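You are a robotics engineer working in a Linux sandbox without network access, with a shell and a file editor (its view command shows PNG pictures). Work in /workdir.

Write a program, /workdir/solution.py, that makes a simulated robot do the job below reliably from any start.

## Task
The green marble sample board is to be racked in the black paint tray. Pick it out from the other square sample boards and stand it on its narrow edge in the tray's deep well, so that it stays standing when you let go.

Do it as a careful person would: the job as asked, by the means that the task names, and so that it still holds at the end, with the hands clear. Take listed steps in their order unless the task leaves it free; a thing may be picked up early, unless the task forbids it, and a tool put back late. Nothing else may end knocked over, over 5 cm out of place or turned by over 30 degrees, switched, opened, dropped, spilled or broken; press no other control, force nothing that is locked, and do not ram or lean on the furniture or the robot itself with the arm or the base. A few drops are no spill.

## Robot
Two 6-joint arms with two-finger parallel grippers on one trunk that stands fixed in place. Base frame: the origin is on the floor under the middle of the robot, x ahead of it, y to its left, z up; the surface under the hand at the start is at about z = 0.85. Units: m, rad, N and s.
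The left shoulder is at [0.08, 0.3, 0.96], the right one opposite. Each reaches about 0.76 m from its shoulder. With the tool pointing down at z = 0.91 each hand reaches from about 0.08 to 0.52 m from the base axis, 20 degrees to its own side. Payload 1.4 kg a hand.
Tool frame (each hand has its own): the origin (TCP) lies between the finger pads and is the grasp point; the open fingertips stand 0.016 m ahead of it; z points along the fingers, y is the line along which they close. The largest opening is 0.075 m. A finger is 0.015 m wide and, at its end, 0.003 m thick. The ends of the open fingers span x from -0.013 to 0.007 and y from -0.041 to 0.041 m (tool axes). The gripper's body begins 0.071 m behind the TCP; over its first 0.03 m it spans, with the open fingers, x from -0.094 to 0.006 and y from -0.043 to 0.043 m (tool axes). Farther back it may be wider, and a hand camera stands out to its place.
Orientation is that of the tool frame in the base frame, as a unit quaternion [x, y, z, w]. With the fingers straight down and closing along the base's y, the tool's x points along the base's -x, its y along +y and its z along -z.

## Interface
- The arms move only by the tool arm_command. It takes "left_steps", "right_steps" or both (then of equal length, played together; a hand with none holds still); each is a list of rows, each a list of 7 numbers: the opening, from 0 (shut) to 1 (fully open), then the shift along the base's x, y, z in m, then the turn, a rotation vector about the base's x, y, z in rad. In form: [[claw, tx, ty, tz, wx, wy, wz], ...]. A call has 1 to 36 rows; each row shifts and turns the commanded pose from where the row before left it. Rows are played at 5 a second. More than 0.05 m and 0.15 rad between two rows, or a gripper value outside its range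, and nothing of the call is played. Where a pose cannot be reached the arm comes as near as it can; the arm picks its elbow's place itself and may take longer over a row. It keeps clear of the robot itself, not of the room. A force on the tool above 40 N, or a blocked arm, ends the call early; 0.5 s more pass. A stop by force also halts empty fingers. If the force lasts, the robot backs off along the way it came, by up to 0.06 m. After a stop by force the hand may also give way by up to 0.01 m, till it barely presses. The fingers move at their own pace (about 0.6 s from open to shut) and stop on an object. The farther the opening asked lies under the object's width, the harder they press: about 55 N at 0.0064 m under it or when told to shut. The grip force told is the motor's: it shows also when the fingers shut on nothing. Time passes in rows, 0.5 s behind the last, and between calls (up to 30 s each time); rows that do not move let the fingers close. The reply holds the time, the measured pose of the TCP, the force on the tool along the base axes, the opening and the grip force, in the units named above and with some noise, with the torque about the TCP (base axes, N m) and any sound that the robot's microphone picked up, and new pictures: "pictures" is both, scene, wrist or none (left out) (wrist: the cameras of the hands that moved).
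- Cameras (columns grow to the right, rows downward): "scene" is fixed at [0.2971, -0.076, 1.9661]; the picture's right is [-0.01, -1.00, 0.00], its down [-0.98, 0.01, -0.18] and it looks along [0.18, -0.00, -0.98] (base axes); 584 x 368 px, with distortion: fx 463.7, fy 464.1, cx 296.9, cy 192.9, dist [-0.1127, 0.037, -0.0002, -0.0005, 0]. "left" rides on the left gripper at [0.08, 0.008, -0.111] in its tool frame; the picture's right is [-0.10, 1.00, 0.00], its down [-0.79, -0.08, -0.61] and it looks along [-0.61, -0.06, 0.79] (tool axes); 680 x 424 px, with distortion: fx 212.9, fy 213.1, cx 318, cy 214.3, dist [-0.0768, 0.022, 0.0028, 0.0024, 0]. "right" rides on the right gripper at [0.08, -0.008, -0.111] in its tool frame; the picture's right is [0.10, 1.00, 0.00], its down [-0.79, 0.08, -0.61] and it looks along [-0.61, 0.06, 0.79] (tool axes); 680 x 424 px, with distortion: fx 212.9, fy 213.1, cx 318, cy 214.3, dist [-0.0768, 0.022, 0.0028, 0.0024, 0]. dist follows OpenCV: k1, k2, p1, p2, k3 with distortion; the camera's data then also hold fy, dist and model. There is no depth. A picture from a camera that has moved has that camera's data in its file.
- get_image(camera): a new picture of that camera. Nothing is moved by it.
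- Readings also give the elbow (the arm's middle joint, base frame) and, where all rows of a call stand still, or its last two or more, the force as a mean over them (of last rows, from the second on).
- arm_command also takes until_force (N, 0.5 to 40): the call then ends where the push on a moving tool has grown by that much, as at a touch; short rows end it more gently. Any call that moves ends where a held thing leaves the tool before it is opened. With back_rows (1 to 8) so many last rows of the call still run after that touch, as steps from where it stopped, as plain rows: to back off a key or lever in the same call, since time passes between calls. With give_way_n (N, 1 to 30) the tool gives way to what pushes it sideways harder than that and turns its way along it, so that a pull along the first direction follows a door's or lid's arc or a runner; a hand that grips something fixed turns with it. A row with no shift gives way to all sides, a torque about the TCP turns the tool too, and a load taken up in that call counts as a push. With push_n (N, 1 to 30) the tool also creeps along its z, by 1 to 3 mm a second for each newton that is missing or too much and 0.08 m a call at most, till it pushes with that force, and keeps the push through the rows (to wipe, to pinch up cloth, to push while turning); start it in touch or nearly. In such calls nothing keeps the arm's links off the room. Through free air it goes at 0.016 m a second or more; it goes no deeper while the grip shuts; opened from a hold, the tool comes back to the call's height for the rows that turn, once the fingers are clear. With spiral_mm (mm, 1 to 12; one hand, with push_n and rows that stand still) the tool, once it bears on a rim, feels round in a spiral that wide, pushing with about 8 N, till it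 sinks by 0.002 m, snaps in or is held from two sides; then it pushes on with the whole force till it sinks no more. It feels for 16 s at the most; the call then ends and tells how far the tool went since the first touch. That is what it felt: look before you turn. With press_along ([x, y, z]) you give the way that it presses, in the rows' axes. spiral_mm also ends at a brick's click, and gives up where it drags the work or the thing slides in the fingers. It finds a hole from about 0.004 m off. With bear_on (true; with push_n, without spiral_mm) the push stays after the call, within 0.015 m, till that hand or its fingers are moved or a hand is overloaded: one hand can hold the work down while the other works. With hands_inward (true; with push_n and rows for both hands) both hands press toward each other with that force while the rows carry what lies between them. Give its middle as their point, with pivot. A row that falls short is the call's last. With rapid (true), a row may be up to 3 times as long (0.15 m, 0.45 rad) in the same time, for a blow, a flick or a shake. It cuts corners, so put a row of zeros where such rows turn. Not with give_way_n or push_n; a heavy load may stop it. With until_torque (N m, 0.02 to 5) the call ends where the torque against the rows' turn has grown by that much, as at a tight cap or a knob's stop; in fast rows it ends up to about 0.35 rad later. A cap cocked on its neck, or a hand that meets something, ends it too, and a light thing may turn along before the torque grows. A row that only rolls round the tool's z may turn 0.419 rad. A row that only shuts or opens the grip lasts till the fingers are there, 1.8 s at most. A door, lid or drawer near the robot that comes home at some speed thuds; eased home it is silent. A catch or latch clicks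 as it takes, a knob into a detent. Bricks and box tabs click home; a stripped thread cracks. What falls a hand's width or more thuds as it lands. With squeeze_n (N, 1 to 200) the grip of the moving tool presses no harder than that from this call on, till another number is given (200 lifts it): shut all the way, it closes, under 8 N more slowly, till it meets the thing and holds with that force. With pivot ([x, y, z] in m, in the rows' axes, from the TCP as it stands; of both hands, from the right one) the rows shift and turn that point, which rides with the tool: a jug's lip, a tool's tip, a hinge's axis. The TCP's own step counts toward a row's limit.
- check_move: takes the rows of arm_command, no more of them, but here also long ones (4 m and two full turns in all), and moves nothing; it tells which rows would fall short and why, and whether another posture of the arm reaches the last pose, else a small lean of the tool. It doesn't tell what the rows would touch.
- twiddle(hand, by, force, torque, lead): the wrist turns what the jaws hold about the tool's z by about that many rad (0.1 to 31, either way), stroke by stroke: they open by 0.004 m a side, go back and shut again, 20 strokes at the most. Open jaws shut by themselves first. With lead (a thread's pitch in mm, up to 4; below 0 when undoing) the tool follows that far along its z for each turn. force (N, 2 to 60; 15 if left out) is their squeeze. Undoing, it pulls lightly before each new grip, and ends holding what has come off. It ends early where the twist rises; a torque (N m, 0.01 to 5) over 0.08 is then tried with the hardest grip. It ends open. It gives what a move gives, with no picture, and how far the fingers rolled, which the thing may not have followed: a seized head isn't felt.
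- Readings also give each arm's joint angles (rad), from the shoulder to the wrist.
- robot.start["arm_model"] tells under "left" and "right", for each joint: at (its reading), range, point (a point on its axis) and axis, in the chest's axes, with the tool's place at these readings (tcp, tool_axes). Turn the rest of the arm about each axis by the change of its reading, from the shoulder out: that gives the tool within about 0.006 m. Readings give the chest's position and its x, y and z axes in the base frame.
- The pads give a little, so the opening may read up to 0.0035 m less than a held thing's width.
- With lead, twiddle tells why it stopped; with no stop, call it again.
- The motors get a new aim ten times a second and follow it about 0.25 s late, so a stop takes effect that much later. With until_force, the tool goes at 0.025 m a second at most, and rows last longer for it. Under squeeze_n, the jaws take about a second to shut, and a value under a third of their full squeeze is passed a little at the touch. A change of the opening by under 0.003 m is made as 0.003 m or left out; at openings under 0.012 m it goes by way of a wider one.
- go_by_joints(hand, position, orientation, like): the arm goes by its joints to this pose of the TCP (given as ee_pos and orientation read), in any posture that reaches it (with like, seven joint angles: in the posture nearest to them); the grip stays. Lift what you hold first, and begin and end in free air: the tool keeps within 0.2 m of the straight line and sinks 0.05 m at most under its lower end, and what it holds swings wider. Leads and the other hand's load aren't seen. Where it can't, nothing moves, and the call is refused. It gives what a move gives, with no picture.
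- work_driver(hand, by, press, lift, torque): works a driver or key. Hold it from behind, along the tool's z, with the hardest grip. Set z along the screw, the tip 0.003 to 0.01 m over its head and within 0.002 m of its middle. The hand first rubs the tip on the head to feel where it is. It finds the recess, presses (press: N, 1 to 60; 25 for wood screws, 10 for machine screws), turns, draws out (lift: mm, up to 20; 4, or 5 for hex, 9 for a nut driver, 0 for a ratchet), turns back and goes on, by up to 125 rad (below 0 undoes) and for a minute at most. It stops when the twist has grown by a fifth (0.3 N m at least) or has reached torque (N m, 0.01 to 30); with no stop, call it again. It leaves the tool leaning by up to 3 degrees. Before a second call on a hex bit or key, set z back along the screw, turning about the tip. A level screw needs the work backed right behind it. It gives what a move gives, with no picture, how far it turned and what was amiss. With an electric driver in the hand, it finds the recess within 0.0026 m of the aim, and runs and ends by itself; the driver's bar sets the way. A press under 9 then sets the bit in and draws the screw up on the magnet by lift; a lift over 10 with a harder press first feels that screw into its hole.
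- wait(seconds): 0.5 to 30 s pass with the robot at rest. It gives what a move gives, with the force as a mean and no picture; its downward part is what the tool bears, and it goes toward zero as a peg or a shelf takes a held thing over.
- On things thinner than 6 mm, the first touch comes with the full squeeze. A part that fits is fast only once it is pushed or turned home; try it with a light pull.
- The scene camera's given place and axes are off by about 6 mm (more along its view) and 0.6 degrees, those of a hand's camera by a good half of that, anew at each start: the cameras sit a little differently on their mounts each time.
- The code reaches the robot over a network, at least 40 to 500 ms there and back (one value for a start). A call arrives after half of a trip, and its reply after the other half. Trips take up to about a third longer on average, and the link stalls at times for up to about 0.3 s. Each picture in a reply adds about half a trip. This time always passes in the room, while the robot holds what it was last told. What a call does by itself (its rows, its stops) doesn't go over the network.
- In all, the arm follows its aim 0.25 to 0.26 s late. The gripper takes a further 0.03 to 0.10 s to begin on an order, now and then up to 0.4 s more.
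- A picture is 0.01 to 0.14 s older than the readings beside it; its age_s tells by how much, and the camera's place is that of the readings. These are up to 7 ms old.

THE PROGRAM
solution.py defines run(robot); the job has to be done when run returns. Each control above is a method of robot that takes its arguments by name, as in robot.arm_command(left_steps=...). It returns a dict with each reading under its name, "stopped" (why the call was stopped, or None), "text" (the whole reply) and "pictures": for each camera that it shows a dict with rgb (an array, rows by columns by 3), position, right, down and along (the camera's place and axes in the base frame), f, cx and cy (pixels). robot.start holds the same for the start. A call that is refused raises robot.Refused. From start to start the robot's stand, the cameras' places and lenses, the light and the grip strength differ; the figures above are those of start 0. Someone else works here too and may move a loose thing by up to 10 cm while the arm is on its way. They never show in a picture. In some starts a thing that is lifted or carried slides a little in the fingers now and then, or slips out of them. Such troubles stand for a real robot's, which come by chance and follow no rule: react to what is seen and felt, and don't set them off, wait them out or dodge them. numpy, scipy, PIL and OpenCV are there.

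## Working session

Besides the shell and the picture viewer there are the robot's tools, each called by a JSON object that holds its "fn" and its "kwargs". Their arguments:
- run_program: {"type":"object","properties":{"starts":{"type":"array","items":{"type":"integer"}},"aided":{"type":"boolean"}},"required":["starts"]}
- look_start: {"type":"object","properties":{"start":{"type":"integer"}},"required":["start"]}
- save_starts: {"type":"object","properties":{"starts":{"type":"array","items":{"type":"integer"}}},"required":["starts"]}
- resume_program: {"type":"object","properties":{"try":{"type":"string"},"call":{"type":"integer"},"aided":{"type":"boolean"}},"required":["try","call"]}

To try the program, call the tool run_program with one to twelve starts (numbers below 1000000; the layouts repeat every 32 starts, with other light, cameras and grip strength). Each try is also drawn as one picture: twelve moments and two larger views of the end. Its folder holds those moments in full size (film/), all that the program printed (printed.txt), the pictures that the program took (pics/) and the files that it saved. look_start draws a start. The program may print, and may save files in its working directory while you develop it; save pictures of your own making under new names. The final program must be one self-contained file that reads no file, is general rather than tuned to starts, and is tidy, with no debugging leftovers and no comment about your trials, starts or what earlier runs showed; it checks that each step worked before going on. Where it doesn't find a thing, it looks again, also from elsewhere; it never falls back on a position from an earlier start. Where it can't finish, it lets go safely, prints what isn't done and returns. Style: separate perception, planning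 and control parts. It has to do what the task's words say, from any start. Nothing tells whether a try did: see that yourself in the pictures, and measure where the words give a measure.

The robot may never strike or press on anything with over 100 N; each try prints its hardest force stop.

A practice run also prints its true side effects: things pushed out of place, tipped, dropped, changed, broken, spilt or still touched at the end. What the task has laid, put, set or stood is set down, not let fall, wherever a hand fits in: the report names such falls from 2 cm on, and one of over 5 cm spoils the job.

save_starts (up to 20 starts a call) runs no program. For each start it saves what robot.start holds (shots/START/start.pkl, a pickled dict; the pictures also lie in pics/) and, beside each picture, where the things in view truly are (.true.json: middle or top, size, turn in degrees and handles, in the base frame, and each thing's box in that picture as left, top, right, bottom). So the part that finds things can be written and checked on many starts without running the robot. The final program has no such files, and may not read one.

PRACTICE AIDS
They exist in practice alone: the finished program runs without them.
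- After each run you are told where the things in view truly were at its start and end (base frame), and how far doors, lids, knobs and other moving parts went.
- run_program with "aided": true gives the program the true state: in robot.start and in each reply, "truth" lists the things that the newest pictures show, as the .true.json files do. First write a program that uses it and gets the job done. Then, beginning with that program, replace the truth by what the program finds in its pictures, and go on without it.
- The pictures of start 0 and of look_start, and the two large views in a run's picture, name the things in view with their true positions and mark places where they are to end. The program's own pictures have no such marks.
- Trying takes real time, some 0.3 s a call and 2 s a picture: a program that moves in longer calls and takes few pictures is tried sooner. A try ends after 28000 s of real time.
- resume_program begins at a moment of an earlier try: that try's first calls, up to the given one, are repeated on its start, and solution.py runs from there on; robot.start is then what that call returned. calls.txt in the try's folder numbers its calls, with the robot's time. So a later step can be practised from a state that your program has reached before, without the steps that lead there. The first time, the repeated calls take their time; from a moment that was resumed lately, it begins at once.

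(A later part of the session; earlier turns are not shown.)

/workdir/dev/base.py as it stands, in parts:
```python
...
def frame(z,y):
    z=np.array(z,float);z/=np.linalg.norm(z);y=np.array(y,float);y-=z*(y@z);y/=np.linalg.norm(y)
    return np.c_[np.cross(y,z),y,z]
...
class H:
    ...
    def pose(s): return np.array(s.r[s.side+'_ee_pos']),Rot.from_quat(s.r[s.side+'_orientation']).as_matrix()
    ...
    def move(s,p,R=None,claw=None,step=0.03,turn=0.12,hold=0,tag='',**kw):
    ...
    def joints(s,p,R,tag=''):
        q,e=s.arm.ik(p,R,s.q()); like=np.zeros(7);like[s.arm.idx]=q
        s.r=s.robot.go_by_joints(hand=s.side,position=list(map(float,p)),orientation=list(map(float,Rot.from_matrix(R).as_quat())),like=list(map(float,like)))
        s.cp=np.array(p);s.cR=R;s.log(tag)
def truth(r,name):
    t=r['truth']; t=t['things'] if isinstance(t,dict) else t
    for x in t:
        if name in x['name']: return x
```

View /workdir/pics/a.png

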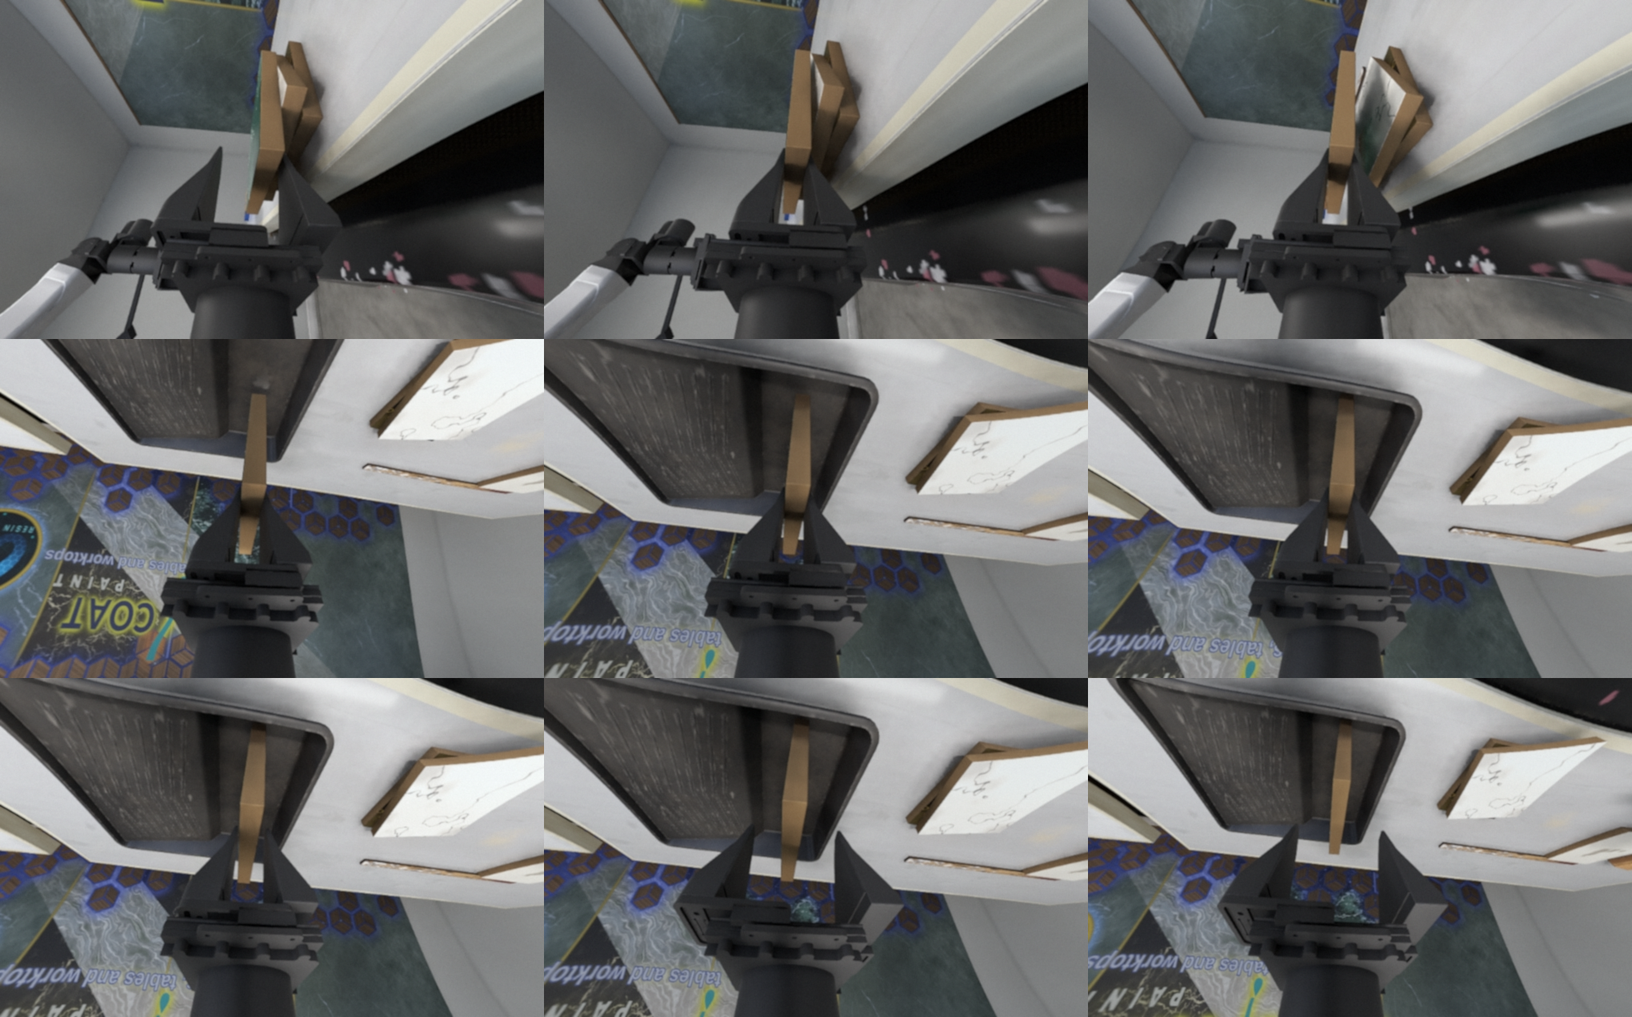

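View /workdir/runs/005_start3/film.png

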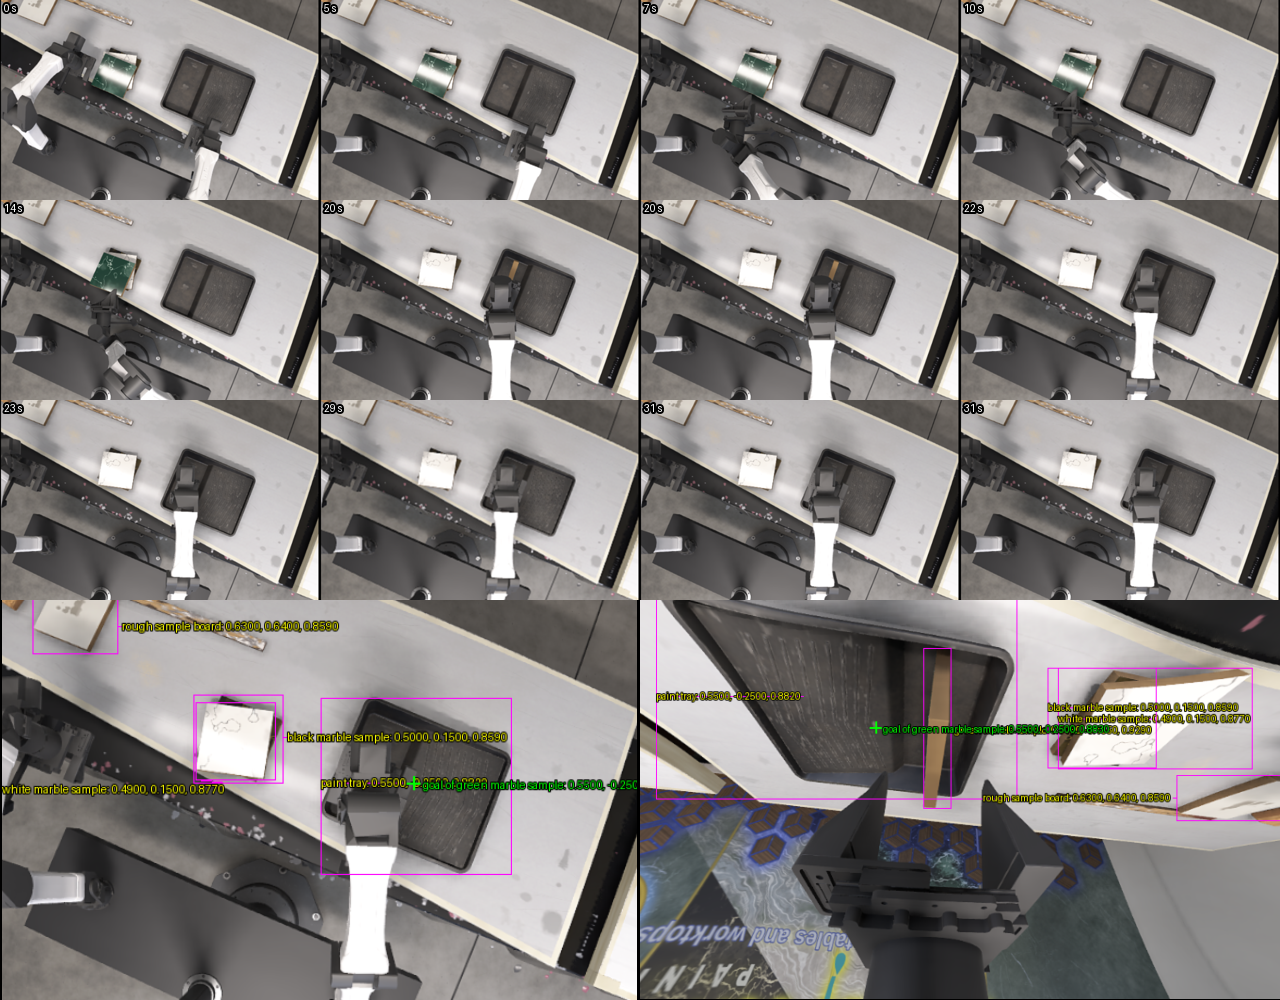

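```bash
cd /workdir && cat dev/base.py > solution.py && cat >> solution.py <<'EOF'
last={}
def tl(h):
    for n in ('green','white','black m','tray','stick','rough'):
        x=truth(h.r,n)
        if x:
            v=(x['centre'],x['yaw'],x['tilt'],x['foot_top_z'])
            if last.get(n)!=v: print('    T',n,*v)
            last[n]=v
_log=H.log
def log(s,tag): _log(s,tag); tl(s)
H.log=log
def settle(R,p,Rt,n=2,tag='',**kw):
    for i in range(n):
        pp,RR=R.pose()
        R.move(R.cp+(p-pp),Rt@RR.T@R.cR,tag=tag,**(kw if i==n-1 else {}))
def run(robot):
    R=H(robot,'right');L=H(robot,'left')
    tl(R)
    R.move(R.cp+[-0.02,0,0.10],tag='up')
    L.move(L.cp+[-0.02,0,0.10],tag='Lup')
    L.move(np.array([0.28,0.42,0.99]),tag='Lside',pictures='scene')
    g=np.array(last['green'][0])
    ps=np.radians(22 if g[0]+g[1]>0.58 else 12);d=np.array([np.cos(ps),np.sin(ps),0])
    grasp=g+[-0.075+0.015,-0.045,0]
    Rg=frame(d,[0,0,-1])
    d2=d*np.cos(0.4)+np.array([0,0,-np.sin(0.4)])
    R.joints(grasp-0.05*d+[0,0,0.09],frame(d2,[0,0,-1]),tag='look')
    R.move(R.cp,tag='still',pictures='both')
    g=np.array(last['green'][0]); grasp=g+[-0.075+0.015,-0.045,0]
    R.move(grasp-0.05*d+[0,0,0.05],Rg,claw=0.7,tag='look2',pictures='wrist')
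    R.move(grasp-0.05*d+[0,0,-0.006],Rg,claw=0.7,tag='pre',pictures='wrist')
    if np.linalg.norm(g-last['green'][0])>0.005: print('moved late');return
    R.move(grasp+[0,0,-0.008],step=0.01,tag='in',pictures='wrist')
    R.move(R.cp,claw=0,hold=3,tag='shut',pictures='wrist')
    R.move(R.cp+[0,0,0.06],step=0.015,tag='lift',pictures='both')
    R.move(R.cp+[0,0,0.08],step=0.02,tag='lift2',pictures='wrist')
    if R.r['right_gripper_width']<0.01: print('lost');R.move(R.cp,tag='x',pictures='both');return
    tr=np.array(last['tray'][0])
    w=tr+[-0.02,0.095,0];w[2]=0.855+0.075
    dz=np.array([np.sin(ps),0,-np.cos(ps)])
    Rp=frame(dz,[0,1,0])
    p=w+[-0.045,0,0.06]
    a=np.radians(40); Rm=frame([np.sin(a),0,-np.cos(a)],[0,1,0])
    R.move(p+[0,0,0.11],Rm,tag='over',pictures='both',turn=0.1)
    if R.r['stopped'] or R.r['right_gripper_width']<0.01: print('lost');R.r=robot.wait(seconds=1);R.move(R.cp,tag='x',pictures='both');return
    tr=np.array(last['tray'][0])
    w=tr+[-0.02,0.095,0];w[2]=0.855+0.075;p=w+[-0.045,0,0.06]
    R.move(p+[0,0,0.11],Rm,tag='over2')
    R.move(p+[0,0,0.04],Rp,step=0.015,tag='above',pictures='both')
    for i in range(6):
        gap=last['green'][3][0]-0.854
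        if gap<0.001: break
        R.move(R.cp-[0,0,min(0.02,gap+0.004)],step=0.005,tag='down',pictures='wrist')
    for c in (0.28,0.33,0.4,0.5,0.7,1):
        R.move(R.cp,claw=c,tag='open',pictures='wrist' if c in (1,) else 'none')
    R.move(R.cp-0.06*dz,tag='back',step=0.015,pictures='both')
EOF
```

```text
(no output)
```

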